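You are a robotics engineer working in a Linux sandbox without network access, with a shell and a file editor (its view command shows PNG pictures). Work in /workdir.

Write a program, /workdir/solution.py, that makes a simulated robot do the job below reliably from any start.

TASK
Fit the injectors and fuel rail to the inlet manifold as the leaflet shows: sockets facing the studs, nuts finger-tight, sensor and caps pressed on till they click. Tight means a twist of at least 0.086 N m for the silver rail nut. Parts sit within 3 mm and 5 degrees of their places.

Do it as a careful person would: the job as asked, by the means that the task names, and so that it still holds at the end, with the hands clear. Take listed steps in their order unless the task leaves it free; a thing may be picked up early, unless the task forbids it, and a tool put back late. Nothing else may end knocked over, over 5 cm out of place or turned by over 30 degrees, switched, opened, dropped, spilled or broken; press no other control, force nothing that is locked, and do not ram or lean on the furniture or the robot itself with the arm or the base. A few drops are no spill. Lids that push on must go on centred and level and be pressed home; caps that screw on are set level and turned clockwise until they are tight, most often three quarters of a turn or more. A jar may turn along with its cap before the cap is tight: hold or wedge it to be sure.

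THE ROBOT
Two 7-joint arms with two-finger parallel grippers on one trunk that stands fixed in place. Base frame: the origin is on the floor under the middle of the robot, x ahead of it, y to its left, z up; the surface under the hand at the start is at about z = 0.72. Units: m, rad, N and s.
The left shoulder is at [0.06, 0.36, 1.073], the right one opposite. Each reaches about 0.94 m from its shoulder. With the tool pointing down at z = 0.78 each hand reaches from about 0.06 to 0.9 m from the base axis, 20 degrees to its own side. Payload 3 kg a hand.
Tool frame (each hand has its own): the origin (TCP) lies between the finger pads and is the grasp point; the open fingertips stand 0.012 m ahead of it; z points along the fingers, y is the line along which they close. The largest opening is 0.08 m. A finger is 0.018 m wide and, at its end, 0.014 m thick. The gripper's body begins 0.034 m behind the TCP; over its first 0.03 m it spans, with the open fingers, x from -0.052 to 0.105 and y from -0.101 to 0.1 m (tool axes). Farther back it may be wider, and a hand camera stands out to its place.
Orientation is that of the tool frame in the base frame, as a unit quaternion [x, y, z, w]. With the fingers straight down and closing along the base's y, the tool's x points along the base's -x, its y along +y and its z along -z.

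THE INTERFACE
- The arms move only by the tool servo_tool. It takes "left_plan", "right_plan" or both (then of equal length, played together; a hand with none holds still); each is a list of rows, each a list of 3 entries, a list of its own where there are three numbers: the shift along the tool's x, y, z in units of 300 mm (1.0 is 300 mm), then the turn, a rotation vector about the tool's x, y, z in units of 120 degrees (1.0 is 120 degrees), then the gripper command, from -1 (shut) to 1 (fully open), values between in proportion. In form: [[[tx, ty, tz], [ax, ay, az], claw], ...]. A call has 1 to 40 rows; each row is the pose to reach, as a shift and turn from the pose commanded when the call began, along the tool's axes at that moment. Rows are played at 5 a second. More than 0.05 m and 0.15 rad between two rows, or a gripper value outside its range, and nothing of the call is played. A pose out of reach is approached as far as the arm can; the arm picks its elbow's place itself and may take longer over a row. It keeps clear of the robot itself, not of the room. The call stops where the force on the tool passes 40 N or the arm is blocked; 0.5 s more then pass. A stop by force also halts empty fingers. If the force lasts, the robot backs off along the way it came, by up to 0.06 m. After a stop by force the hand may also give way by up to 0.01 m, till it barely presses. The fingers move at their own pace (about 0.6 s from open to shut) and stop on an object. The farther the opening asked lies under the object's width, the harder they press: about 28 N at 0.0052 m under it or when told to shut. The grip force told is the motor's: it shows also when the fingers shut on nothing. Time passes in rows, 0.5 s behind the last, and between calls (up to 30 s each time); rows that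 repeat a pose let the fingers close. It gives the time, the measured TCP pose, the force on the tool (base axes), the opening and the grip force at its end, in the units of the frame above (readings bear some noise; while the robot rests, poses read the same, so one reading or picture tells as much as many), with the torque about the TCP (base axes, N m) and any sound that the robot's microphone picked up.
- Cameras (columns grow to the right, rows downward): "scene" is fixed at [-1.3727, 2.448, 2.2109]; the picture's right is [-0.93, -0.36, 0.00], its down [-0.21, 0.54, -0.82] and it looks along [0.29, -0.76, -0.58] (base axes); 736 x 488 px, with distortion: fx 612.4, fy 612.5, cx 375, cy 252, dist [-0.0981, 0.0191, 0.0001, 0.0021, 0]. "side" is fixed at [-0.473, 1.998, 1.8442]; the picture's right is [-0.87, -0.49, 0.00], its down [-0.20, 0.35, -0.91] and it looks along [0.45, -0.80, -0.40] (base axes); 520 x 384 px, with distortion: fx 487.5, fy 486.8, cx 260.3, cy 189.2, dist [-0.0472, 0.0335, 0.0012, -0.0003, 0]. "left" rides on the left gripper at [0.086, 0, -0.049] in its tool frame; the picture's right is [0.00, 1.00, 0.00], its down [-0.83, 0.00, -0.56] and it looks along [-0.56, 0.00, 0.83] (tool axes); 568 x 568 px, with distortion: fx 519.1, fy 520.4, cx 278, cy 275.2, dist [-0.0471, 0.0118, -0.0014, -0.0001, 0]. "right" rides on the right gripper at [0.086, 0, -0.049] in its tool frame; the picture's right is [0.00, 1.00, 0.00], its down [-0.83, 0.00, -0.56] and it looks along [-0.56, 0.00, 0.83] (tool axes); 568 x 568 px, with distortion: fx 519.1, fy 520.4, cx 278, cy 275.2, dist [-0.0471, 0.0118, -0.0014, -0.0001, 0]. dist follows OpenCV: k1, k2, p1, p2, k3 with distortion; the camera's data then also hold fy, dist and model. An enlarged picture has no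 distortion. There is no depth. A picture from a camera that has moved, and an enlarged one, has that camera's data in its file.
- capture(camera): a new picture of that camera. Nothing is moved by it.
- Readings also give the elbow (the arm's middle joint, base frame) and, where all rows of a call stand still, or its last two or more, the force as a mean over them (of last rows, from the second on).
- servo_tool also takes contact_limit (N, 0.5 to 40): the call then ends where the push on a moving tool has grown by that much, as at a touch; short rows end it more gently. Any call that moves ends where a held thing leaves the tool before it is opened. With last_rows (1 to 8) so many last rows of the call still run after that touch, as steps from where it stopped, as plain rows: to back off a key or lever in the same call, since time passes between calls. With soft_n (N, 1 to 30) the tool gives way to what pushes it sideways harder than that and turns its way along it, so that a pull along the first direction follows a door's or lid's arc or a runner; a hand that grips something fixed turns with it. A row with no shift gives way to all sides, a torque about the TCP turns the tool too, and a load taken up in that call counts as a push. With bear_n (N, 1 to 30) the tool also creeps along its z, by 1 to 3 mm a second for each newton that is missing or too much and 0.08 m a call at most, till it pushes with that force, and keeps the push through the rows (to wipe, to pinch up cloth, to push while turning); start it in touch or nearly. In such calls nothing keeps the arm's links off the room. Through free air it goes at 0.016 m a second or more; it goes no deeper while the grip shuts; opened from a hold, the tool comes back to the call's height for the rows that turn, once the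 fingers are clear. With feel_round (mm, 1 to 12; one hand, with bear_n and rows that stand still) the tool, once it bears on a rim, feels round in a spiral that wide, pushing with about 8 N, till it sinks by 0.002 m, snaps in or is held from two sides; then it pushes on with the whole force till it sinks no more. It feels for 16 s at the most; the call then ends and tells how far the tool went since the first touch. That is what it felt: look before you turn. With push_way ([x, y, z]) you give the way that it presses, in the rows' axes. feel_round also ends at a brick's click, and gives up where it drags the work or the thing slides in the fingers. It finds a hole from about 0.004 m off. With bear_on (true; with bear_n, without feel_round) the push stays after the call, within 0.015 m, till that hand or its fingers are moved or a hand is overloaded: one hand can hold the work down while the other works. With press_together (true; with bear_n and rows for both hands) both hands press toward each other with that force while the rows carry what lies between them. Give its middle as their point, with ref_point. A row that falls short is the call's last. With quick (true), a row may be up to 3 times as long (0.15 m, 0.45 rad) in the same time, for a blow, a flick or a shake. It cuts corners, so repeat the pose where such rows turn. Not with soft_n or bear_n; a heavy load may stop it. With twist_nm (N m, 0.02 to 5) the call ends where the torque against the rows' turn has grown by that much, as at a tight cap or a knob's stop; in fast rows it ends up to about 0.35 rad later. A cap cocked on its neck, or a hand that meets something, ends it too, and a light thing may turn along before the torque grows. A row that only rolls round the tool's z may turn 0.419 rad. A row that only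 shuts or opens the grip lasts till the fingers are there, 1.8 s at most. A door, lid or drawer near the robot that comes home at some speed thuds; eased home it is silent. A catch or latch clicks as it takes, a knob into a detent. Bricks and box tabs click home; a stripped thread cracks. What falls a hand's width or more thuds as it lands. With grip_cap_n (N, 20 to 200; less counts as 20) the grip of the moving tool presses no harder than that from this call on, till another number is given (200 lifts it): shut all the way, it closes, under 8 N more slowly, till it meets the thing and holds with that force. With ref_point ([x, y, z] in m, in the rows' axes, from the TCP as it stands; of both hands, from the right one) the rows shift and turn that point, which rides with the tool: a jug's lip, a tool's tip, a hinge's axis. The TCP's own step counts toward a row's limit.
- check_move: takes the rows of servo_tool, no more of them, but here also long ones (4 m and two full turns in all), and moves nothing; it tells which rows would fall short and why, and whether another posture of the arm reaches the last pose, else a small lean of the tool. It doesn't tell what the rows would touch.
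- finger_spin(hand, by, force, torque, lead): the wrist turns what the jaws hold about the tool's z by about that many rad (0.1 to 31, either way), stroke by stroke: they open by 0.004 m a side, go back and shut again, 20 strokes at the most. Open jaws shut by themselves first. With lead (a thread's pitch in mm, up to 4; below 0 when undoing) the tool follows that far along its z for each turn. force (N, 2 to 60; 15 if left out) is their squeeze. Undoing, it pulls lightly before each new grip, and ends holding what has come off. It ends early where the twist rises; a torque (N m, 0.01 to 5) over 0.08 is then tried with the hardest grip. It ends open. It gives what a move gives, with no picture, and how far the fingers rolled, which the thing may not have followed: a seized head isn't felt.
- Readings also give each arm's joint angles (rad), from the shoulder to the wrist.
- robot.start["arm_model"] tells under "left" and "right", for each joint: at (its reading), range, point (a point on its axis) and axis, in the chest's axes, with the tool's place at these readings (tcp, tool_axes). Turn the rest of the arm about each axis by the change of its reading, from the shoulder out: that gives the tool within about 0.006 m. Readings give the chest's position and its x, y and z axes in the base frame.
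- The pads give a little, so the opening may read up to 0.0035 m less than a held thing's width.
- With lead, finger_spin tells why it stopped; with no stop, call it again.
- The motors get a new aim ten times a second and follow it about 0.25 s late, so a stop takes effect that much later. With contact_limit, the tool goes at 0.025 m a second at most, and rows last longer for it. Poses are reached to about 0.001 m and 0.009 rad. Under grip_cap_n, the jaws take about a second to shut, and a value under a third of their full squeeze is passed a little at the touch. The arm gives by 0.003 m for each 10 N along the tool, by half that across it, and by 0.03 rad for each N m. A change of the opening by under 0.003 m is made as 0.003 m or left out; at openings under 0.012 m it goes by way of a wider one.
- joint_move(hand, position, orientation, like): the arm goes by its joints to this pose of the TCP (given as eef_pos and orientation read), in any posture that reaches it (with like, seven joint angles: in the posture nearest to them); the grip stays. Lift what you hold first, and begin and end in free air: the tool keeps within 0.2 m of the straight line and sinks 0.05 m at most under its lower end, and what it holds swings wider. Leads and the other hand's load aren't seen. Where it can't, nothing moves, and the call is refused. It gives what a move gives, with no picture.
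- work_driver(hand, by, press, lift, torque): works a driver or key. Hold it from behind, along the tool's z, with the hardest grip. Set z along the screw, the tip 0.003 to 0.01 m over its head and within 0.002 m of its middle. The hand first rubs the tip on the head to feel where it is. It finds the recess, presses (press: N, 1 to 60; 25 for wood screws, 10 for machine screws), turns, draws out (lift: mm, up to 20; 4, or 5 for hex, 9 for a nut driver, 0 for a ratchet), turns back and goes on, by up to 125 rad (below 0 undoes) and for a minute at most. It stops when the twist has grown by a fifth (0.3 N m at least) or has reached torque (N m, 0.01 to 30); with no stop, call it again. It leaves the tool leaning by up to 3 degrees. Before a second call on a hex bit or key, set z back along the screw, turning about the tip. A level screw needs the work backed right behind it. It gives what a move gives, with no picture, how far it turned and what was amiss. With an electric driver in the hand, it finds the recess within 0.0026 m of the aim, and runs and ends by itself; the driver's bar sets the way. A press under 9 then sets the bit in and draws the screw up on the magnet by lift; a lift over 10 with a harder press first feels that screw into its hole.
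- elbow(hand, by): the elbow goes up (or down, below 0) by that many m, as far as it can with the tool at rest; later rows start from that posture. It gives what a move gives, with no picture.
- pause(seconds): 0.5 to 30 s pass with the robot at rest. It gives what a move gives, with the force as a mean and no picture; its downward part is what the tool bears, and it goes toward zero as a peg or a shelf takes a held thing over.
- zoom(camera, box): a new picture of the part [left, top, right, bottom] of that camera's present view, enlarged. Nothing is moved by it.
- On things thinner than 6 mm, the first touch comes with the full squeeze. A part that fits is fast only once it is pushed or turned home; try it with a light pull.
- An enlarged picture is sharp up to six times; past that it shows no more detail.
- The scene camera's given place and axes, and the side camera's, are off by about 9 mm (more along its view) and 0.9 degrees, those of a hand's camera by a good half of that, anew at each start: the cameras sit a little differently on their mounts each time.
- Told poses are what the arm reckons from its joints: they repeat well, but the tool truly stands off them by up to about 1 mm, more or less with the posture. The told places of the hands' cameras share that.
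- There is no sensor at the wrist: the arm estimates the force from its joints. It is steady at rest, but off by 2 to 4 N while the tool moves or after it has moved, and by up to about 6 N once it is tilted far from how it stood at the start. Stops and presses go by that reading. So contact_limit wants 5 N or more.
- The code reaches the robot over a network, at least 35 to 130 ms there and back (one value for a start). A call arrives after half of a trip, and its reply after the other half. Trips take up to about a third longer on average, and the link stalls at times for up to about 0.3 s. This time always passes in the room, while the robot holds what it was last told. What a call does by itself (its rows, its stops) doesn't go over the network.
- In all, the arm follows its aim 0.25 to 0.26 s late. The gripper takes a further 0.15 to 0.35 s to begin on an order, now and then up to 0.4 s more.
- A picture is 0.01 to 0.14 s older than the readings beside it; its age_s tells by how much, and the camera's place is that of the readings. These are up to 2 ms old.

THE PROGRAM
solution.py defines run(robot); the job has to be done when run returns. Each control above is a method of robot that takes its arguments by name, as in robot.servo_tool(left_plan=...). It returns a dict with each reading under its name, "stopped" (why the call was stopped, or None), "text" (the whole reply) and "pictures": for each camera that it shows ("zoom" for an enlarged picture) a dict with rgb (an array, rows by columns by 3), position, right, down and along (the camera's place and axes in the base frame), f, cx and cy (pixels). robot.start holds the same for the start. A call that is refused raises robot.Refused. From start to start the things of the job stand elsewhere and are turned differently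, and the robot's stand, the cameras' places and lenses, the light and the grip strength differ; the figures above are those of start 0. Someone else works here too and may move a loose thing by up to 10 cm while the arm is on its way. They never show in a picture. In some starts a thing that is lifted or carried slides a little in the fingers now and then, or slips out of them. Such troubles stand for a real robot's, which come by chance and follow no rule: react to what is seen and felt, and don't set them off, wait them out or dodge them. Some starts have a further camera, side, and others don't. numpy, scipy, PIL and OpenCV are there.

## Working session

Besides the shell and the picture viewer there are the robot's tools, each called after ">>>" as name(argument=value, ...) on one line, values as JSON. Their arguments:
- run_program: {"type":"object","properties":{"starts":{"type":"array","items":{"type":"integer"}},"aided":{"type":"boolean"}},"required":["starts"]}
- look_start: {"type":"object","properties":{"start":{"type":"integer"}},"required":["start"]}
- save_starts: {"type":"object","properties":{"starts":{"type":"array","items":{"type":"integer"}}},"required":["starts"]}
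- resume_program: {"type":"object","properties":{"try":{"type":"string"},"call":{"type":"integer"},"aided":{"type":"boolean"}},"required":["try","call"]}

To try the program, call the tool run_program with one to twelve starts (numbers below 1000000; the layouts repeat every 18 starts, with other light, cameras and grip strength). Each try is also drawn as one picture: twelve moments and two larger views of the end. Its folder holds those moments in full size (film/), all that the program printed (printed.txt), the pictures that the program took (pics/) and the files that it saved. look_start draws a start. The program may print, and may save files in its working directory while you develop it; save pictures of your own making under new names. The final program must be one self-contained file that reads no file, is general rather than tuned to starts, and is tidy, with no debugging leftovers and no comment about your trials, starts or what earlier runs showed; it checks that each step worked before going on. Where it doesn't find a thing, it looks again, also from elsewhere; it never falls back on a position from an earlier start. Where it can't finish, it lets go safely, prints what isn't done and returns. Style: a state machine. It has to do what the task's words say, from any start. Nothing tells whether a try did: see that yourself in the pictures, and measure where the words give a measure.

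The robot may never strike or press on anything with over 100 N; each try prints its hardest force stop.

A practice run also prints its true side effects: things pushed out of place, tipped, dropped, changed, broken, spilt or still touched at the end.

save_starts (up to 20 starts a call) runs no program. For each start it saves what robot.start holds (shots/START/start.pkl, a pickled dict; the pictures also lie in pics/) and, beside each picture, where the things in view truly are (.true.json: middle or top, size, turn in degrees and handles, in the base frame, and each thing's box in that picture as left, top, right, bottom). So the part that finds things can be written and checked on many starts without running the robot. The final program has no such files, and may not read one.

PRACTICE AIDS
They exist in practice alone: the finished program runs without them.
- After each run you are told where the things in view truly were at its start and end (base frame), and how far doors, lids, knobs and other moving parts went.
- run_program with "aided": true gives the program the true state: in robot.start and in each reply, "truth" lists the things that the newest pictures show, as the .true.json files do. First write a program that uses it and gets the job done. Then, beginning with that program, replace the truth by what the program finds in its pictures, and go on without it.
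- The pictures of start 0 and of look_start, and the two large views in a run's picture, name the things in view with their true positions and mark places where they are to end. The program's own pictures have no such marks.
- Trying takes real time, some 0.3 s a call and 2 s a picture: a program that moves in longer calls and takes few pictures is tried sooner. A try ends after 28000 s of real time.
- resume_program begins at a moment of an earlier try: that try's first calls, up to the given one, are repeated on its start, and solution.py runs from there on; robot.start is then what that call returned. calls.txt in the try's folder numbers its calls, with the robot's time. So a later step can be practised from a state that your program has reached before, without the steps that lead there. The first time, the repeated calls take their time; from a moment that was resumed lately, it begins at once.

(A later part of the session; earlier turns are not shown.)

>>> run_program(starts=[73,75,76,78,79,80,82,83,85,86,87,88], aided=true)

```text
start 73: the program ran to its end; ended at 1608 s after 597 calls; force stops 0; side effects: none; picture: runs/022_start73/film.png
truly, at the start (base frame, m): injector seal middle [0.734, 0.302, 0.726], turned 134.0 degrees; fuel injector middle [0.478, 0.269, 0.728], turned -31.0 degrees; injector seal middle [0.769, 0.23, 0.726], turned 174.0 degrees; fuel injector middle [0.732, 0.143, 0.728], turned 41.0 degrees; injector seal middle [0.441, 0.184, 0.726], turned -57.0 degrees; fuel injector middle [0.409, 0.107, 0.728], turned -75.0 degrees; rail spacer middle [0.54, -0.415, 0.735], turned -35.0 degrees; rail spacer middle [0.49, 0.057, 0.735], turned -137.0 degrees; fuel rail middle [0.673, -0.227, 0.74], turned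 131.0 degrees; silver rail nut middle [0.537, -0.35, 0.725], turned 153.0 degrees; silver rail nut middle [0.475, -0.169, 0.725], turned -27.0 degrees; air sensor middle [0.397, 0.343, 0.731], turned 21.0 degrees; yellow vacuum cap middle [0.609, -0.431, 0.728], turned -168.0 degrees; red valve cap middle [0.531, 0.186, 0.728], turned -86.0 degrees; leaflet middle [0.903, 0.039, 0.853], turned -88.0 degrees
truly, at the end (base frame, m): injector seal middle [0.578, -0.097, 0.782], turned 90.0 degrees; fuel injector middle [0.571, -0.02, 0.804], turned -89.0 degrees; injector seal middle [0.578, 0.058, 0.782], turned -132.0 degrees; fuel injector middle [0.572, -0.098, 0.804], turned -90.0 degrees; fuel injector middle [0.572, 0.058, 0.804], turned -89.0 degrees; rail spacer middle [0.538, 0.02, 0.843], turned -17.0 degrees; rail spacer middle [0.538, -0.059, 0.843], turned -141.0 degrees; fuel rail middle [0.558, -0.009, 0.854], turned -90.0 degrees; silver rail nut middle [0.538, 0.019, 0.868], turned 149.0 degrees; silver rail nut middle [0.538, -0.059, 0.868], turned -45.0 degrees; air sensor middle [0.616, 0.392, 0.741], turned 150.0 degrees; yellow vacuum cap middle [0.653, -0.08, 0.801], turned 139.0 degrees; red valve cap middle [0.578, -0.108, 0.871], turned -96.0 degrees
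The injector is not home yet
Trouble in carry: stopped in row 1 (left hand): the held thing left the tool; the commanded pose is now the measured one
Trouble in carry: stopped in row 23 (left hand): the held thing left the tool; the commanded pose is now the measured one
Trouble in pick: the air sensor is caught
No air sensor is to be seen
No air sensor is to be seen
Not done: 1 x air sensor

start 75: the program ran to its end; ended at 1217 s after 410 calls; force stops 0; side effects: none; picture: runs/022_start75/film.png
truly, at the start (base frame, m): injector seal middle [0.474, 0.424, 0.726], turned 42.0 degrees; fuel injector middle [0.451, 0.308, 0.728], turned -15.0 degrees; injector seal middle [0.674, 0.313, 0.726], turned 12.0 degrees; fuel injector middle [0.731, 0.321, 0.728], turned 33.0 degrees; injector seal middle [0.712, 0.421, 0.726], turned -113.0 degrees; fuel injector middle [0.464, 0.198, 0.728], turned -164.0 degrees; rail spacer middle [0.576, -0.16, 0.735], turned 30.0 degrees; rail spacer middle [0.724, 0.168, 0.735], turned -23.0 degrees; fuel rail middle [0.741, -0.119, 0.74], turned 94.0 degrees; silver rail nut middle [0.666, -0.195, 0.725], turned -78.0 degrees; silver rail nut middle [0.664, -0.093, 0.725], turned 61.0 degrees; air sensor middle [0.543, 0.278, 0.731], turned 17.0 degrees; yellow vacuum cap middle [0.579, -0.279, 0.728], turned -20.0 degrees; red valve cap middle [0.736, 0.543, 0.728], turned -22.0 degrees; leaflet middle [0.896, -0.004, 0.853], turned -91.0 degrees
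truly, at the end (base frame, m): injector seal middle [0.578, 0.158, 0.782], turned -53.0 degrees; fuel injector middle [0.572, 0.002, 0.804], turned -89.0 degrees; injector seal middle [0.578, 0.003, 0.782], turned -31.0 degrees; fuel injector middle [0.571, 0.08, 0.804], turned -91.0 degrees; injector seal middle [0.578, 0.08, 0.782], turned -105.0 degrees; fuel injector middle [0.571, 0.158, 0.804], turned -90.0 degrees; rail spacer middle [0.538, 0.12, 0.843], turned -15.0 degrees; fuel rail middle [0.559, 0.091, 0.854], turned -90.0 degrees; silver rail nut middle [0.538, 0.041, 0.868], turned -91.0 degrees; silver rail nut middle [0.538, 0.119, 0.868], turned 44.0 degrees; air sensor middle [0.646, 0.14, 0.802], turned -89.0 degrees; yellow vacuum cap middle [0.653, 0.02, 0.801], turned -36.0 degrees; red valve cap middle [0.578, -0.008, 0.871], turned -48.0 degrees
Trouble in approach: there is no free way
Trouble in pick: the grip on the rail nut is wrong
The job is done.

start 76: the program did not end by itself; ended at 142 s after 80 calls; force stops 0; side effects: none; picture: runs/022_start76/film.png
truly, at the start (base frame, m): injector seal middle [0.503, 0.64, 0.726], turned -172.0 degrees; fuel injector middle [0.361, 0.405, 0.728], turned -176.0 degrees; injector seal middle [0.504, 0.548, 0.726], turned -74.0 degrees; fuel injector middle [0.587, 0.335, 0.728], turned -90.0 degrees; injector seal middle [0.73, 0.464, 0.726], turned -143.0 degrees; fuel injector middle [0.435, 0.2, 0.728], turned 2.0 degrees; rail spacer middle [0.668, 0.017, 0.735], turned -82.0 degrees; rail spacer middle [0.473, -0.002, 0.735], turned 48.0 degrees; fuel rail middle [0.724, -0.177, 0.74], turned 75.0 degrees; silver rail nut middle [0.566, -0.085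, 0.725], turned 177.0 degrees; silver rail nut middle [0.508, -0.166, 0.725], turned -168.0 degrees; air sensor middle [0.369, 0.288, 0.731], turned 157.0 degrees; yellow vacuum cap middle [0.608, -0.294, 0.728], turned -26.0 degrees; red valve cap middle [0.443, 0.543, 0.728], turned -14.0 degrees
truly, at the end (base frame, m): injector seal middle [0.578, 0.258, 0.782], turned -157.0 degrees; fuel injector middle [0.361, 0.405, 0.728], turned -176.0 degrees; injector seal middle [0.577, 0.18, 0.782], turned -65.0 degrees; fuel injector middle [0.587, 0.335, 0.728], turned -90.0 degrees; injector seal middle [0.578, 0.103, 0.782], turned 136.0 degrees; fuel injector middle [0.435, 0.2, 0.728], turned 2.0 degrees; rail spacer middle [0.668, 0.017, 0.735], turned -82.0 degrees; rail spacer middle [0.473, -0.002, 0.735], turned 48.0 degrees; fuel rail middle [0.724, -0.177, 0.74], turned 75.0 degrees; air sensor middle [0.369, 0.288, 0.731], turned 157.0 degrees; yellow vacuum cap middle [0.608, -0.294, 0.728], turned -26.0 degrees; red valve cap middle [0.443, 0.543, 0.728], turned -14.0 degrees; leaflet middle [0.883, 0.188, 0.853], turned -78.0 degrees

start 78: the program ran to its end; ended at 764 s after 330 calls; force stops 0; side effects: none; picture: runs/022_start78/film.png
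truly, at the start (base frame, m): injector seal middle [0.612, 0.368, 0.726], turned -71.0 degrees; fuel injector middle [0.673, 0.473, 0.748], turned 165.0 degrees; injector seal middle [0.576, 0.291, 0.726], turned 41.0 degrees; fuel injector middle [0.406, 0.455, 0.728], turned -56.0 degrees; injector seal middle [0.572, 0.247, 0.726], turned -16.0 degrees; fuel injector middle [0.601, 0.607, 0.728], turned -74.0 degrees; rail spacer middle [0.444, 0.072, 0.735], turned -63.0 degrees; rail spacer middle [0.415, -0.226, 0.735], turned 146.0 degrees; fuel rail middle [0.646, -0.202, 0.74], turned -88.0 degrees; silver rail nut middle [0.426, -0.041, 0.725], turned 75.0 degrees; silver rail nut middle [0.562, -0.31, 0.725], turned 125.0 degrees; air sensor middle [0.586, 0.504, 0.731], turned -173.0 degrees; yellow vacuum cap middle [0.731, -0.111, 0.728], turned 169.0 degrees; red valve cap middle [0.391, 0.244, 0.728], turned 37.0 degrees; leaflet middle [0.899, 0.196, 0.853], turned -103.0 degrees
truly, at the end (base frame, m): injector seal middle [0.628, 0.08, 0.782], turned -62.0 degrees; fuel injector middle [0.621, 0.08, 0.804], turned -90.0 degrees; injector seal middle [0.628, 0.002, 0.782], turned 1.0 degrees; fuel injector middle [0.621, 0.002, 0.804], turned -90.0 degrees; injector seal middle [0.628, 0.158, 0.782], turned 16.0 degrees; fuel injector middle [0.638, 0.12, 0.741], turned 60.0 degrees; rail spacer middle [0.444, 0.072, 0.735], turned -63.0 degrees; rail spacer middle [0.415, -0.226, 0.735], turned 146.0 degrees; fuel rail middle [0.646, -0.202, 0.74], turned -88.0 degrees; silver rail nut middle [0.426, -0.041, 0.725], turned 75.0 degrees; silver rail nut middle [0.562, -0.31, 0.725], turned 125.0 degrees; air sensor middle [0.586, 0.504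, 0.731], turned -173.0 degrees; yellow vacuum cap middle [0.731, -0.111, 0.728], turned 169.0 degrees; red valve cap middle [0.391, 0.244, 0.728], turned 37.0 degrees
The seal is not home yet
Trouble in carry: stopped in row 9 (left hand): the held thing left the tool; the commanded pose is now the measured one
Trouble in insert: the injector does not go in
Trouble in carry: stopped in row 11 (left hand): the held thing left the tool; the commanded pose is now the measured one
No grip reaches one injector
Not done: 1 x injector, 2 x spacer, 1 x fuel rail, 2 x rail nut, 1 x red cap, 1 x yellow cap, 1 x air sensor

start 79: the program did not end by itself; ended at 201 s after 91 calls; force stops 0; side effects: none; picture: runs/022_start79/film.png
truly, at the start (base frame, m): injector seal middle [0.452, 0.114, 0.726], turned -170.0 degrees; fuel injector middle [0.658, 0.191, 0.728], turned -81.0 degrees; injector seal middle [0.64, 0.522, 0.726], turned 14.0 degrees; fuel injector middle [0.553, 0.406, 0.728], turned 9.0 degrees; injector seal middle [0.506, 0.152, 0.726], turned -112.0 degrees; fuel injector middle [0.608, -0.092, 0.734], turned -57.0 degrees; rail spacer middle [0.555, 0.193, 0.735], turned -131.0 degrees; rail spacer middle [0.446, 0.055, 0.735], turned 11.0 degrees; fuel rail middle [0.6, -0.238, 0.74], turned 146.0 degrees; silver rail nut middle [0.759, -0.221, 0.725], turned -113.0 degrees; silver rail nut middle [0.652, -0.411, 0.725], turned 63.0 degrees; air sensor middle [0.742, 0.377, 0.731], turned 117.0 degrees; yellow vacuum cap middle [0.482, -0.016, 0.728], turned 114.0 degrees; red valve cap middle [0.511, 0.384, 0.728], turned 130.0 degrees
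truly, at the end (base frame, m): injector seal middle [0.628, -0.048, 0.782], turned 177.0 degrees; fuel injector middle [0.658, 0.191, 0.728], turned -81.0 degrees; injector seal middle [0.627, 0.108, 0.782], turned 28.0 degrees; fuel injector middle [0.553, 0.406, 0.728], turned 9.0 degrees; injector seal middle [0.628, 0.03, 0.782], turned -104.0 degrees; fuel injector middle [0.608, -0.092, 0.734], turned -57.0 degrees; rail spacer middle [0.555, 0.193, 0.735], turned -131.0 degrees; fuel rail middle [0.6, -0.238, 0.74], turned 146.0 degrees; silver rail nut middle [0.759, -0.221, 0.725], turned -113.0 degrees; silver rail nut middle [0.652, -0.411, 0.725], turned 63.0 degrees; air sensor middle [0.742, 0.377, 0.731], turned 117.0 degrees; yellow vacuum cap middle [0.482, -0.016, 0.728], turned 114.0 degrees; red valve cap middle [0.511, 0.384, 0.728], turned 130.0 degrees; leaflet middle [0.91, -0.032, 0.853], turned -87.0 degrees
Trouble in pick: the grip on the seal is wrong

start 80: the program ran to its end; ended at 1353 s after 463 calls; force stops 0; side effects: none; picture: runs/022_start80/film.png
truly, at the start (base frame, m): injector seal middle [0.469, 0.012, 0.726], turned 75.0 degrees; fuel injector middle [0.747, 0.491, 0.728], turned 19.0 degrees; injector seal middle [0.423, 0.252, 0.726], turned 139.0 degrees; fuel injector middle [0.405, 0.075, 0.728], turned -139.0 degrees; injector seal middle [0.538, 0.252, 0.726], turned -64.0 degrees; fuel injector middle [0.798, 0.381, 0.728], turned -29.0 degrees; rail spacer middle [0.727, -0.196, 0.735], turned 57.0 degrees; rail spacer middle [0.393, -0.166, 0.735], turned 49.0 degrees; fuel rail middle [0.557, -0.177, 0.74], turned -103.0 degrees; silver rail nut middle [0.655, -0.331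, 0.725], turned 121.0 degrees; air sensor middle [0.41, 0.387, 0.731], turned -93.0 degrees; yellow vacuum cap middle [0.465, -0.078, 0.728], turned 78.0 degrees; red valve cap middle [0.502, 0.315, 0.728], turned -154.0 degrees; leaflet middle [0.872, 0.027, 0.853], turned -87.0 degrees
truly, at the end (base frame, m): injector seal middle [0.578, 0.002, 0.782], turned 67.0 degrees; fuel injector middle [0.571, 0.08, 0.804], turned -90.0 degrees; injector seal middle [0.578, 0.158, 0.782], turned 144.0 degrees; fuel injector middle [0.571, 0.158, 0.804], turned -89.0 degrees; injector seal middle [0.578, 0.08, 0.782], turned -81.0 degrees; fuel injector middle [0.571, 0.002, 0.804], turned -90.0 degrees; rail spacer middle [0.538, 0.042, 0.843], turned 62.0 degrees; rail spacer middle [0.538, 0.12, 0.843], turned 56.0 degrees; fuel rail middle [0.559, 0.092, 0.854], turned -90.0 degrees; air sensor middle [0.646, 0.14, 0.802], turned -89.0 degrees; yellow vacuum cap middle [0.653, 0.02, 0.801], turned 68.0 degrees; red valve cap middle [0.579, -0.007, 0.871], turned -169.0 degrees
The seal is not home yet
The seal is not home yet
The injector is not home yet
The job is done.

start 82: the program ran to its end; ended at 1163 s after 390 calls; force stops 0; side effects: none; picture: runs/022_start82/film.png
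truly, at the start (base frame, m): injector seal middle [0.711, 0.132, 0.726], turned 138.0 degrees; fuel injector middle [0.559, 0.265, 0.728], turned 174.0 degrees; injector seal middle [0.723, 0.187, 0.726], turned -75.0 degrees; fuel injector middle [0.67, 0.503, 0.728], turned -179.0 degrees; injector seal middle [0.716, 0.262, 0.726], turned -150.0 degrees; fuel injector middle [0.609, 0.183, 0.728], turned -87.0 degrees; rail spacer middle [0.515, -0.273, 0.735], turned 108.0 degrees; rail spacer middle [0.433, -0.126, 0.735], turned -142.0 degrees; fuel rail middle [0.608, -0.249, 0.74], turned -90.0 degrees; silver rail nut middle [0.768, -0.267, 0.725], turned -43.0 degrees; silver rail nut middle [0.749, -0.211, 0.725], turned 170.0 degrees; air sensor middle [0.435, 0.115, 0.731], turned -51.0 degrees; yellow vacuum cap middle [0.452, -0.182, 0.728], turned -93.0 degrees
truly, at the end (base frame, m): injector seal middle [0.578, 0.108, 0.782], turned 157.0 degrees; fuel injector middle [0.572, 0.03, 0.804], turned -90.0 degrees; injector seal middle [0.578, -0.048, 0.782], turned -87.0 degrees; fuel injector middle [0.572, 0.108, 0.804], turned -90.0 degrees; injector seal middle [0.578, 0.03, 0.782], turned -138.0 degrees; fuel injector middle [0.571, -0.048, 0.804], turned -90.0 degrees; rail spacer middle [0.539, 0.07, 0.843], turned 121.0 degrees; rail spacer middle [0.537, -0.009, 0.843], turned -145.0 degrees; fuel rail middle [0.558, 0.041, 0.854], turned -90.0 degrees; air sensor middle [0.646, 0.09, 0.802], turned -90.0 degrees; yellow vacuum cap middle [0.653, -0.03, 0.801], turned -123.0 degrees
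The job is done.

start 83: the program did not end by itself; ended at 174 s after 86 calls; force stops 0; side effects: none; picture: runs/022_start83/film.png
truly, at the start (base frame, m): injector seal middle [0.538, 0.447, 0.726], turned -53.0 degrees; fuel injector middle [0.607, 0.172, 0.756], turned 32.0 degrees; fuel injector middle [0.71, 0.437, 0.728], turned -112.0 degrees; injector seal middle [0.526, 0.562, 0.726], turned -87.0 degrees; fuel injector middle [0.462, 0.318, 0.728], turned -111.0 degrees; rail spacer middle [0.473, 0.026, 0.735], turned -147.0 degrees; rail spacer middle [0.638, -0.201, 0.735], turned 86.0 degrees; fuel rail middle [0.485, -0.306, 0.74], turned -20.0 degrees; silver rail nut middle [0.647, -0.067, 0.725], turned 0.0 degrees; air sensor middle [0.495, 0.39, 0.731], turned -71.0 degrees; yellow vacuum cap middle [0.683, -0.173, 0.728], turned -12.0 degrees; red valve cap middle [0.694, 0.302, 0.728], turned -32.0 degrees
truly, at the end (base frame, m): injector seal middle [0.578, 0.053, 0.782], turned -120.0 degrees; fuel injector middle [0.607, 0.172, 0.756], turned 32.0 degrees; injector seal middle [0.577, 0.208, 0.782], turned 23.0 degrees; fuel injector middle [0.71, 0.437, 0.728], turned -112.0 degrees; injector seal middle [0.578, 0.13, 0.782], turned -74.0 degrees; fuel injector middle [0.462, 0.318, 0.728], turned -111.0 degrees; rail spacer middle [0.473, 0.026, 0.735], turned -147.0 degrees; fuel rail middle [0.485, -0.306, 0.74], turned -20.0 degrees; air sensor middle [0.495, 0.39, 0.731], turned -71.0 degrees; red valve cap middle [0.694, 0.302, 0.728], turned -32.0 degrees; leaflet middle [0.871, 0.144, 0.853], turned -84.0 degrees

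start 85: the program ran to its end; ended at 1198 s after 392 calls; force stops 0; side effects: none; picture: runs/022_start85/film.png
truly, at the start (base frame, m): injector seal middle [0.434, 0.448, 0.726], turned 19.0 degrees; fuel injector middle [0.687, 0.6, 0.728], turned -89.0 degrees; injector seal middle [0.658, 0.354, 0.726], turned -168.0 degrees; fuel injector middle [0.48, 0.598, 0.728], turned 47.0 degrees; fuel injector middle [0.465, 0.137, 0.728], turned 62.0 degrees; rail spacer middle [0.626, -0.037, 0.735], turned 7.0 degrees; rail spacer middle [0.417, 0.063, 0.735], turned -46.0 degrees; fuel rail middle [0.744, -0.266, 0.74], turned 5.0 degrees; silver rail nut middle [0.459, -0.229, 0.725], turned -9.0 degrees; silver rail nut middle [0.795, -0.152, 0.725], turned 125.0 degrees; air sensor middle [0.557, 0.405, 0.731], turned 113.0 degrees; yellow vacuum cap middle [0.5, -0.154, 0.728], turned -114.0 degrees; red valve cap middle [0.696, 0.38, 0.728], turned 14.0 degrees
truly, at the end (base frame, m): injector seal middle [0.578, 0.208, 0.782], turned 30.0 degrees; fuel injector middle [0.572, 0.208, 0.804], turned -91.0 degrees; injector seal middle [0.578, 0.052, 0.782], turned -165.0 degrees; fuel injector middle [0.571, 0.13, 0.804], turned -90.0 degrees; fuel injector middle [0.571, 0.052, 0.804], turned -90.0 degrees; rail spacer middle [0.538, 0.092, 0.843], turned -39.0 degrees; fuel rail middle [0.559, 0.141, 0.854], turned -90.0 degrees; air sensor middle [0.646, 0.19, 0.802], turned -90.0 degrees; red valve cap middle [0.578, 0.042, 0.871], turned 14.0 degrees
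The job is done.

start 86: the program ran to its end; ended at 1275 s after 410 calls; force stops 0; side effects: none; picture: runs/022_start86/film.png
truly, at the start (base frame, m): injector seal middle [0.449, 0.33, 0.726], turned 163.0 degrees; fuel injector middle [0.667, 0.285, 0.728], turned -84.0 degrees; fuel injector middle [0.493, 0.261, 0.728], turned 82.0 degrees; injector seal middle [0.885, 0.451, 0.726], turned -50.0 degrees; fuel injector middle [0.487, 0.095, 0.728], turned 40.0 degrees; rail spacer middle [0.634, -0.091, 0.735], turned -41.0 degrees; rail spacer middle [0.765, 0.056, 0.735], turned -114.0 degrees; fuel rail middle [0.755, -0.198, 0.74], turned 108.0 degrees; silver rail nut middle [0.521, -0.325, 0.725], turned -66.0 degrees; silver rail nut middle [0.66, -0.329, 0.725], turned 151.0 degrees; air sensor middle [0.807, 0.552, 0.731], turned -34.0 degrees; yellow vacuum cap middle [0.422, 0.102, 0.728], turned -16.0 degrees
truly, at the end (base frame, m): injector seal middle [0.628, 0.13, 0.782], turned -106.0 degrees; fuel injector middle [0.621, 0.052, 0.804], turned -90.0 degrees; fuel injector middle [0.621, 0.13, 0.804], turned -90.0 degrees; injector seal middle [0.628, 0.208, 0.782], turned -157.0 degrees; fuel injector middle [0.621, 0.208, 0.804], turned -90.0 degrees; rail spacer middle [0.589, 0.091, 0.843], turned -36.0 degrees; rail spacer middle [0.587, 0.169, 0.843], turned -112.0 degrees; fuel rail middle [0.608, 0.141, 0.854], turned -90.0 degrees; air sensor middle [0.696, 0.19, 0.802], turned -90.0 degrees; yellow vacuum cap middle [0.703, 0.07, 0.801], turned -12.0 degrees
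The seal is not home yet
The job is done.

start 87: the program ran to its end; ended at 1440 s after 505 calls; force stops 0; side effects: none; picture: runs/022_start87/film.png
truly, at the start (base frame, m): injector seal middle [0.702, 0.323, 0.726], turned 0.0 degrees; fuel injector middle [0.551, 0.327, 0.728], turned -66.0 degrees; injector seal middle [0.473, -0.096, 0.726], turned -70.0 degrees; fuel injector middle [0.818, 0.282, 0.728], turned -65.0 degrees; injector seal middle [0.607, 0.008, 0.726], turned -32.0 degrees; fuel injector middle [0.791, -0.089, 0.728], turned -85.0 degrees; rail spacer middle [0.516, -0.235, 0.735], turned -117.0 degrees; rail spacer middle [0.497, -0.414, 0.735], turned 129.0 degrees; fuel rail middle [0.699, -0.521, 0.74], turned -179.0 degrees; silver rail nut middle [0.583, -0.373, 0.725], turned -111.0 degrees; silver rail nut middle [0.694, -0.387, 0.725], turned 68.0 degrees; air sensor middle [0.755, 0.165, 0.731], turned -10.0 degrees; yellow vacuum cap middle [0.64, -0.395, 0.728], turned -173.0 degrees; red valve cap middle [0.578, 0.049, 0.728], turned 167.0 degrees
truly, at the end (base frame, m): injector seal middle [0.628, -0.092, 0.782], turned -120.0 degrees; fuel injector middle [0.622, -0.248, 0.804], turned -89.0 degrees; fuel injector middle [0.621, -0.169, 0.804], turned -90.0 degrees; injector seal middle [0.628, -0.17, 0.782], turned -26.0 degrees; fuel injector middle [0.622, -0.092, 0.804], turned -90.0 degrees; rail spacer middle [0.589, -0.131, 0.843], turned -119.0 degrees; rail spacer middle [0.588, -0.208, 0.843], turned 129.0 degrees; fuel rail middle [0.608, -0.158, 0.854], turned -90.0 degrees; silver rail nut middle [0.588, -0.131, 0.868], turned -91.0 degrees; silver rail nut middle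 [0.588, -0.209, 0.868], turned 47.0 degrees; air sensor middle [0.696, -0.11, 0.802], turned -90.0 degrees; yellow vacuum cap middle [0.703, -0.23, 0.801], turned -142.0 degrees; red valve cap middle [0.627, -0.258, 0.871], turned 167.0 degrees
Trouble in carry: stopped in row 12 (left hand): the held thing left the tool; the commanded pose is now the measured one
Trouble in carry: stopped in row 6 (right hand): the held thing left the tool; the commanded pose is now the measured one
Trouble in carry: stopped in row 8 (left hand): the held thing left the tool; the commanded pose is now the measured one
The job is done.

start 88: the program ran to its end; ended at 1191 s after 384 calls; force stops 0; side effects: none; picture: runs/022_start88/film.png
truly, at the start (base frame, m): injector seal middle [0.516, 0.036, 0.726], turned -66.0 degrees; fuel injector middle [0.681, 0.604, 0.728], turned -1.0 degrees; injector seal middle [0.791, 0.428, 0.726], turned 145.0 degrees; fuel injector middle [0.553, 0.412, 0.728], turned 96.0 degrees; injector seal middle [0.584, 0.357, 0.726], turned -157.0 degrees; fuel injector middle [0.557, 0.51, 0.728], turned 59.0 degrees; rail spacer middle [0.383, 0.026, 0.735], turned 137.0 degrees; rail spacer middle [0.67, -0.359, 0.735], turned -120.0 degrees; fuel rail middle [0.719, -0.213, 0.74], turned -97.0 degrees; silver rail nut middle [0.52, -0.05, 0.725], turned 99.0 degrees; silver rail nut middle [0.457, -0.036, 0.725], turned -125.0 degrees; air sensor middle [0.754, 0.49, 0.731], turned -136.0 degrees; yellow vacuum cap middle [0.571, -0.144, 0.728], turned -74.0 degrees; red valve cap middle [0.535, 0.089, 0.728], turned 57.0 degrees; leaflet middle [0.882, 0.176, 0.853], turned -88.0 degrees
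truly, at the end (base frame, m): fuel injector middle [0.621, 0.158, 0.804], turned -90.0 degrees; injector seal middle [0.628, 0.158, 0.782], turned 82.0 degrees; fuel injector middle [0.621, 0.003, 0.804], turned -90.0 degrees; injector seal middle [0.628, 0.08, 0.782], turned -153.0 degrees; fuel injector middle [0.622, 0.08, 0.804], turned -90.0 degrees; fuel rail middle [0.608, 0.092, 0.854], turned -90.0 degrees; silver rail nut middle [0.588, 0.119, 0.868], turned 88.0 degrees; silver rail nut middle [0.588, 0.041, 0.868], turned -136.0 degrees; air sensor middle [0.696, 0.14, 0.802], turned -90.0 degrees; yellow vacuum cap middle [0.703, 0.02, 0.801], turned -70.0 degrees; red valve cap middle [0.628, -0.007, 0.871], turned 48.0 degrees
Trouble in carry: the seal has slipped out
The job is done.
```

```bash
cd /workdir; for s in 76 79 83; do echo "== $s"; ls runs/022_start$s; cat runs/022_start$s/printed.txt | tail -3; tail -3 runs/022_start$s/trace.txt 2>/dev/null | cut -c1-200; tail -2 runs/022_start$s/calls.txt; done; dmesg 2>/dev/null | tail -8 | cut -c1-220; free -m
```

```text
== 76
calls.txt
film
film.png
pics
printed.txt
solution.py
texts.txt
trace.txt
[22] t142 c79 p24 check
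     near_seat 1 seal (array([ 0.3,  0. , -0.3]), array([0. , 0.2, 0. ]))
[23] t142 c80 p25 choose
79 142.0 s servo_tool
80 142.1 s zoom
== 79
calls.txt
film
film.png
pics
printed.txt
solution.py
texts.txt
trace.txt
Trouble in pick: the grip on the seal is wrong
[26] t200 c90 p26 check
     near_seat 1 seal (array([-0.3, -0.3, -0.5]), array([ 0.2, -0.1, -0. ]))
[27] t200 c91 p27 choose
90 200.5 s servo_tool
91 200.9 s zoom
== 83
calls.txt
film
film.png
pics
printed.txt
solution.py
texts.txt
trace.txt
     refit (array([ 0.1, -0.2, -0.6]), '1 deg', 'sharp 0.49')
[25] t173 c86 p27 choose
[26] t173 c86 p27 extract
85 173.2 s servo_tool
86 173.5 s zoom
               total        used        free      shared  buff/cache   available
Mem:            3984         342        3655          13         220        3642
Swap:              0           0           0
```

```bash
cd /workdir && for s in 80 86 78 73; do echo "== $s"; grep -n "near_seat" runs/022_start$s/trace.txt | awk -F: '{print $1}' | while read n; do l=$(sed -n "$((n+1))p" runs/022_start$s/trace.txt); case "$l" in *near_seat\ 3*) sed -n "$((n-11)),$((n+6))p" runs/022_start$s/trace.txt | cut -c1-170; echo;; esac; done; done | head -130
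```

```text
== 80
     refit (array([ 0.8, -1.2,  0.6]), '0 deg', 'sharp 0.79')
     l seal at [-39 171   7] -> SEAT c3.8 th0 pick0 tip7 w19+14
[11] t114 c56 p20 pick
[12] t125 c61 p20 carry
     in_hand truth-guess [0.2 1.5 1.8] truth-fit [0.4 1.5 0.2] tilt 5 fit 0 yaw -95.0
     slide [-0.   0.1  1.6] [-0.1  0.1 -0.2] drift [-0.3 -0.3  1.1] open 15.8
[13] t131 c63 p21 insert
     65 servo_tool stopped in row 3 (left hand): the force on the tool changed by as much as was asked; the commanded pose now li 
     left 0.1
[14] t138 c65 p21 release
[15] t142 c68 p21 check
     near_seat 1 seal (array([0. , 0.1, 1.8]), array([ 9.7,  3.8, 13.9]))
     near_seat 3 seal (array([-0.3, -0.5,  2.6]), array([10.1,  3.3, 24.1]))
[16] t155 c73 p24 choose
     r seal at [ 0  0 65] -> SEAT c4.0 th0 pick11 tip7 w19+14
[17] t155 c73 p24 approach
     refit (array([-0. , -0.1, -0.1]), '17 deg', 'sharp 0.55')
     r seal at [ 0  0 65] -> SEAT c4.2 th0 pick10 tip7 w19+14

     refit (array([-0. , -0.1, -0.1]), '17 deg', 'sharp 0.55')
     r seal at [ 0  0 65] -> SEAT c4.2 th0 pick10 tip7 w19+14
[18] t167 c76 p25 pick
[19] t179 c81 p25 carry
     in_hand truth-guess [ 0.5  0.2 -1.5] truth-fit [ 0.6  0.5 -0.6] tilt 1 fit 0 yaw -84.0
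     slide [-0.1  0.3 -0.9] [-0.1 -0.2  0. ] drift [ 0.2 -0.4 -0.3] open 15.8
[20] t182 c83 p26 insert
     85 servo_tool stopped in row 3 (right hand): the force on the tool changed by as much as was asked; the commanded pose now l 
     left 1.9
[21] t188 c86 p26 release
[22] t193 c89 p26 check
     near_seat 1 seal (array([0.6, 0.2, 1. ]), array([  0.8, -14.2,   8.7]))
     near_seat 3 seal (array([0.3, 0.2, 1.7]), array([  8.7, -11. , -32.6]))
[23] t210 c95 p29 choose
     r seal at [ 0  0 65] -> SEAT c5.8 th12 pick6 tip7 w19+14
[24] t210 c95 p29 approach
     refit (array([-0.7, -0.4,  0.5]), '5 deg', 'sharp 0.60')
     r seal at [-1  0 65] -> SEAT c5.0 th12 pick2 tip7 w19+14

     refit (array([ 2.2, -0.2,  1.4]), '2 deg', 'sharp 0.62')
     l injector at [ 37 325  60] -> SEAT c1.2 th0 pick2 tip53 w17+14
[70] t512 c198 p47 pick
[71] t522 c203 p47 carry
     in_hand truth-guess [-1.5 -0.2 -0.8] truth-fit [ 0.   0.4 -0.7] tilt 2 fit 1 yaw -82.0
     slide [-0.8  0.3 -0.2] [ 0.  -1.3  2.3] drift [ 0.1 -0.3  0.8] open 15.8
[72] t527 c205 p48 insert
     207 servo_tool stopped in row 10 (left hand): the force on the tool changed by as much as was asked; the commanded pose now l 
     left 0.2
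[73] t532 c207 p48 release
[74] t537 c210 p48 check
     near_seat 1 injector (array([-0.1,  0.2,  0. ]), array([ 0. , -0.2,  4.5]))
     near_seat 3 injector (array([-0.1,  0.4,  0. ]), array([ 0.1, -0. ,  4.3]))
[75] t545 c215 p51 choose
     r injector at [ 0  0 98] -> SEAT c0.7 th0 pick0 tip53 w17+14
[76] t545 c215 p51 approach
     refit (array([ 0.1, -0.3, -1.2]), '1 deg', 'sharp 0.41')
     r injector at [ 0  0 97] -> SEAT c0.7 th0 pick1 tip53 w17+14

== 86
     refit (array([ 0.1, -0.2, -0.1]), '22 deg', 'sharp 0.87')
     l seal at [-178  199    6] -> SEAT c5.1 th0 pick0 tip7 w19+14
[12] t121 c54 p21 pick
[13] t132 c59 p21 carry
     in_hand truth-guess [-0.8  0.9  1.5] truth-fit [-0.8  1.3  1.6] tilt 0 fit 0 yaw -109.0
     slide [-0.1  0.4 -0. ] [-0.1  0.3 -0.1] drift [-0.2 -0.9  0. ] open 15.2
[14] t140 c61 p22 insert
     63 servo_tool stopped in row 3 (left hand): the force on the tool changed by as much as was asked; the commanded pose now li 
     left 1.6
[15] t145 c64 p22 release
[16] t150 c67 p22 check
     near_seat 1 seal (array([-0.9, -0.1,  2.1]), array([-1. , 15.4,  3.2]))
     near_seat 3 seal (array([-0.9, -0.1,  2.5]), array([-1.5, 14.7,  0.1]))
[17] t160 c72 p25 choose
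     l seal at [-1 -1 64] -> SEAT c3.9 th0 pick15 tip7 w19+14
[18] t160 c72 p25 approach
     refit (array([0.1, 0.1, 0. ]), '0 deg', 'sharp 0.72')
     l seal at [-1 -1 65] -> SEAT c3.7 th0 pick15 tip7 w19+14

[117] t912 c308 p76 carry
     in_hand truth-guess [-0.1  0.3  0.3] truth-fit [ 0.3  0.2 -0.6] tilt 0 fit 0 yaw -60.0
     slide [ 0.1 -0.4  0.9] [ 0.2  0.1 -0.1] drift [-0.1  0.5 -0.3] open 12.4
[118] t916 c310 p77 insert
     312 servo_tool stopped in row 4 (right hand): the force on the tool changed by as much as was asked; the commanded pose now l 
     left 7.5
[119] t920 c312 p77 tighten
     317 finger_spin the twist at the wrist rose to the torque asked for 
     319 finger_spin the twist at the wrist rose to the torque asked for 
[120] t1098 c319 p77 release
[121] t1101 c321 p77 check
     near_seat 1 rail nut (array([ 0.5, -0.4,  1.7]), array([ 0.2,  0.2, 14.2]))
     near_seat 3 rail nut (array([0.1, 0.1, 0. ]), array([-0.4, -0.3, 14.8]))
[122] t1116 c327 p80 choose
     l red cap at [-169  479    9] -> SEAT c2.2 th12 pick12 tip8 w15+14
[123] t1116 c327 p80 approach
     refit (array([ 1. , -0.3, -0.1]), '9 deg', 'sharp 0.67')
     l red cap at [-168  479    9] -> SEAT c2.0 th12 pick12 tip8 w15+14

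== 78
     refit (array([ 2.4, -1.5, -0.2]), '13 deg', 'sharp 0.89')
     l seal at [-18 288   6] -> SEAT c3.7 th0 pick0 tip7 w19+14
[11] t97 c54 p20 pick
[12] t105 c59 p20 carry
     in_hand truth-guess [1.3 0.5 2.3] truth-fit [ 1.3 -0.3  0.9] tilt 3 fit 0 yaw -52.0
     slide [ 0.  -0.7  1.4] [0.3 0.  0.1] drift [-0.3  0.2 -0.6] open 15.7
[13] t108 c61 p21 insert
     63 servo_tool stopped in row 4 (left hand): the force on the tool changed by as much as was asked; the commanded pose now li 
     left 2.2
[14] t112 c64 p21 release
[15] t116 c67 p21 check
     near_seat 1 seal (array([1.3, 0.1, 1.5]), array([  0.8, -17. ,   8.5]))
     near_seat 3 seal (array([1.3, 0.5, 1.7]), array([ -2.2, -17.5,  25. ]))
[16] t124 c72 p24 choose
     r seal at [ 1  0 64] -> spot[ 0.54 -0.15] c10.1 th24 pick7 tip8 w19+14
[17] t124 c72 p24 approach
     refit (array([-0.3,  0. , -0.1]), '3 deg', 'sharp 0.52')
     r seal at [ 1  0 63] -> spot[ 0.54 -0.15] c3.5 th24 pick9 tip8 w19+14

== 73
     l injector at [  1 -78 119] -> SEAT c0.1 th21 pick13 tip63 w17+14
[54] t374 c145 p37 carry
     in_hand truth-guess [-1.4 -1.1 -1.3] truth-fit [-1.1 -0.8  0.1] tilt 6 fit 3 yaw -90.0
     slide [ 2.2  0.  -1.3] [-0.4 -3.2 -0.3] drift [-0.   0.4 -0.6] open 15.5
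[55] t378 c147 p38 insert
     149 servo_tool stopped in row 4 (left hand): the force on the tool changed by as much as was asked; the commanded pose now li 
     150 servo_tool stopped in row 5 (left hand): the force on the tool changed by as much as was asked; the commanded pose now li 
     151 servo_tool stopped in row 6 (left hand): it sank and bears again, or is held from two sides; the commanded pose is now th 
     left -1.4
[56] t400 c151 p38 release
[57] t405 c154 p38 check
     near_seat 1 injector (array([-0.6, -0.1,  0.4]), array([0.1, 0.3, 6.7]))
```

```bash
cd /workdir && ls && wc -l src/* && cat build.sh && ls runs 2>/dev/null | tail -30; cat dev/tr.sh; cat dev/cl.sh
```

```text
build.sh
cache
dev
pics
py
runs
shots
solution.py
src
start0
texts.txt
trace.txt
   287 src/a_geometry.py
   202 src/b_things.py
   299 src/c_vision.py
   301 src/d_bench.py
   445 src/e_motion.py
   351 src/f_plan.py
   456 src/g_job.py
  2341 total
#!/bin/sh
cd /workdir; cat src/*.py "$@" > solution.py
019_start4
019_start8
020_start1
020_start10
020_start13
020_start14
020_start16
020_start3
020_start4
020_start7
021_start54
021_start56
021_start59
021_start60
021_start63
021_start65
021_start66
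021_start71
022_start73
022_start75
022_start76
022_start78
022_start79
022_start80
022_start82
022_start83
022_start85
022_start86
022_start87
022_start88
#!/bin/sh
# compact trace: tr.sh RUN FROM TO
python3 - "$@" <<'PY'
import sys,re,glob
f=glob.glob(f'/workdir/runs/{sys.argv[1]}/trace.txt')[0]; a=int(sys.argv[2]) if len(sys.argv)>2 else 0; b=int(sys.argv[3]) if len(sys.argv)>3 else 9999
out=[];k=-1
for l in open(f):
    l=l.strip().replace('array','').replace('; the commanded pose is now the measured one','').replace('servo_tool stopped in ','').replace('the force on the tool changed by as much as was asked','touch')
    l=re.sub(r'; the commanded pose now li.*','',l); l=re.sub(r' +',' ',l).replace('[ ','[')
    m=re.match(r'\[(\d+)\] ',l)
    if m: k=int(m.group(1))
    if a<=k<=b:
        if m: out.append(l)
        elif out: out[-1]+=' | '+l
print('\n'.join(o[:330] for o in out))
PY
#!/bin/sh
# compact calls: cl.sh RUN FROM TO
python3 - "$@" <<'PY'
import sys,re,glob
t=open(glob.glob(f'/workdir/runs/{sys.argv[1]}/texts.txt')[0]).read()
for blk in re.split(r'^--- ',t,flags=re.M)[1:]:
    n=int(blk.split()[0])
    if int(sys.argv[2])<=n<=int(sys.argv[3]):
        L=[l for l in blk.split('\n') if l and not l.startswith(('##','KEYS')) and not any(k in l for k in ('moment','mean force','gripper_force')+(() if len(sys.argv)>4 else ('joint angles','orientation')))]
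        s=' '.join(L); s=re.sub(r'(left|right)_(eef_pos|wrist_force|gripper_width|joint angles|orientation): ','',s); s=re.sub(r"'push_way': \[[^]]*\]",'',s); s=re.sub(r'(\.\d{4})\d+',r'\1',s)
        print(s.replace('servo_tool','').replace('; the commanded pose is now the measured one','')[:420 if len(sys.argv)>4 else 250])
PY
```

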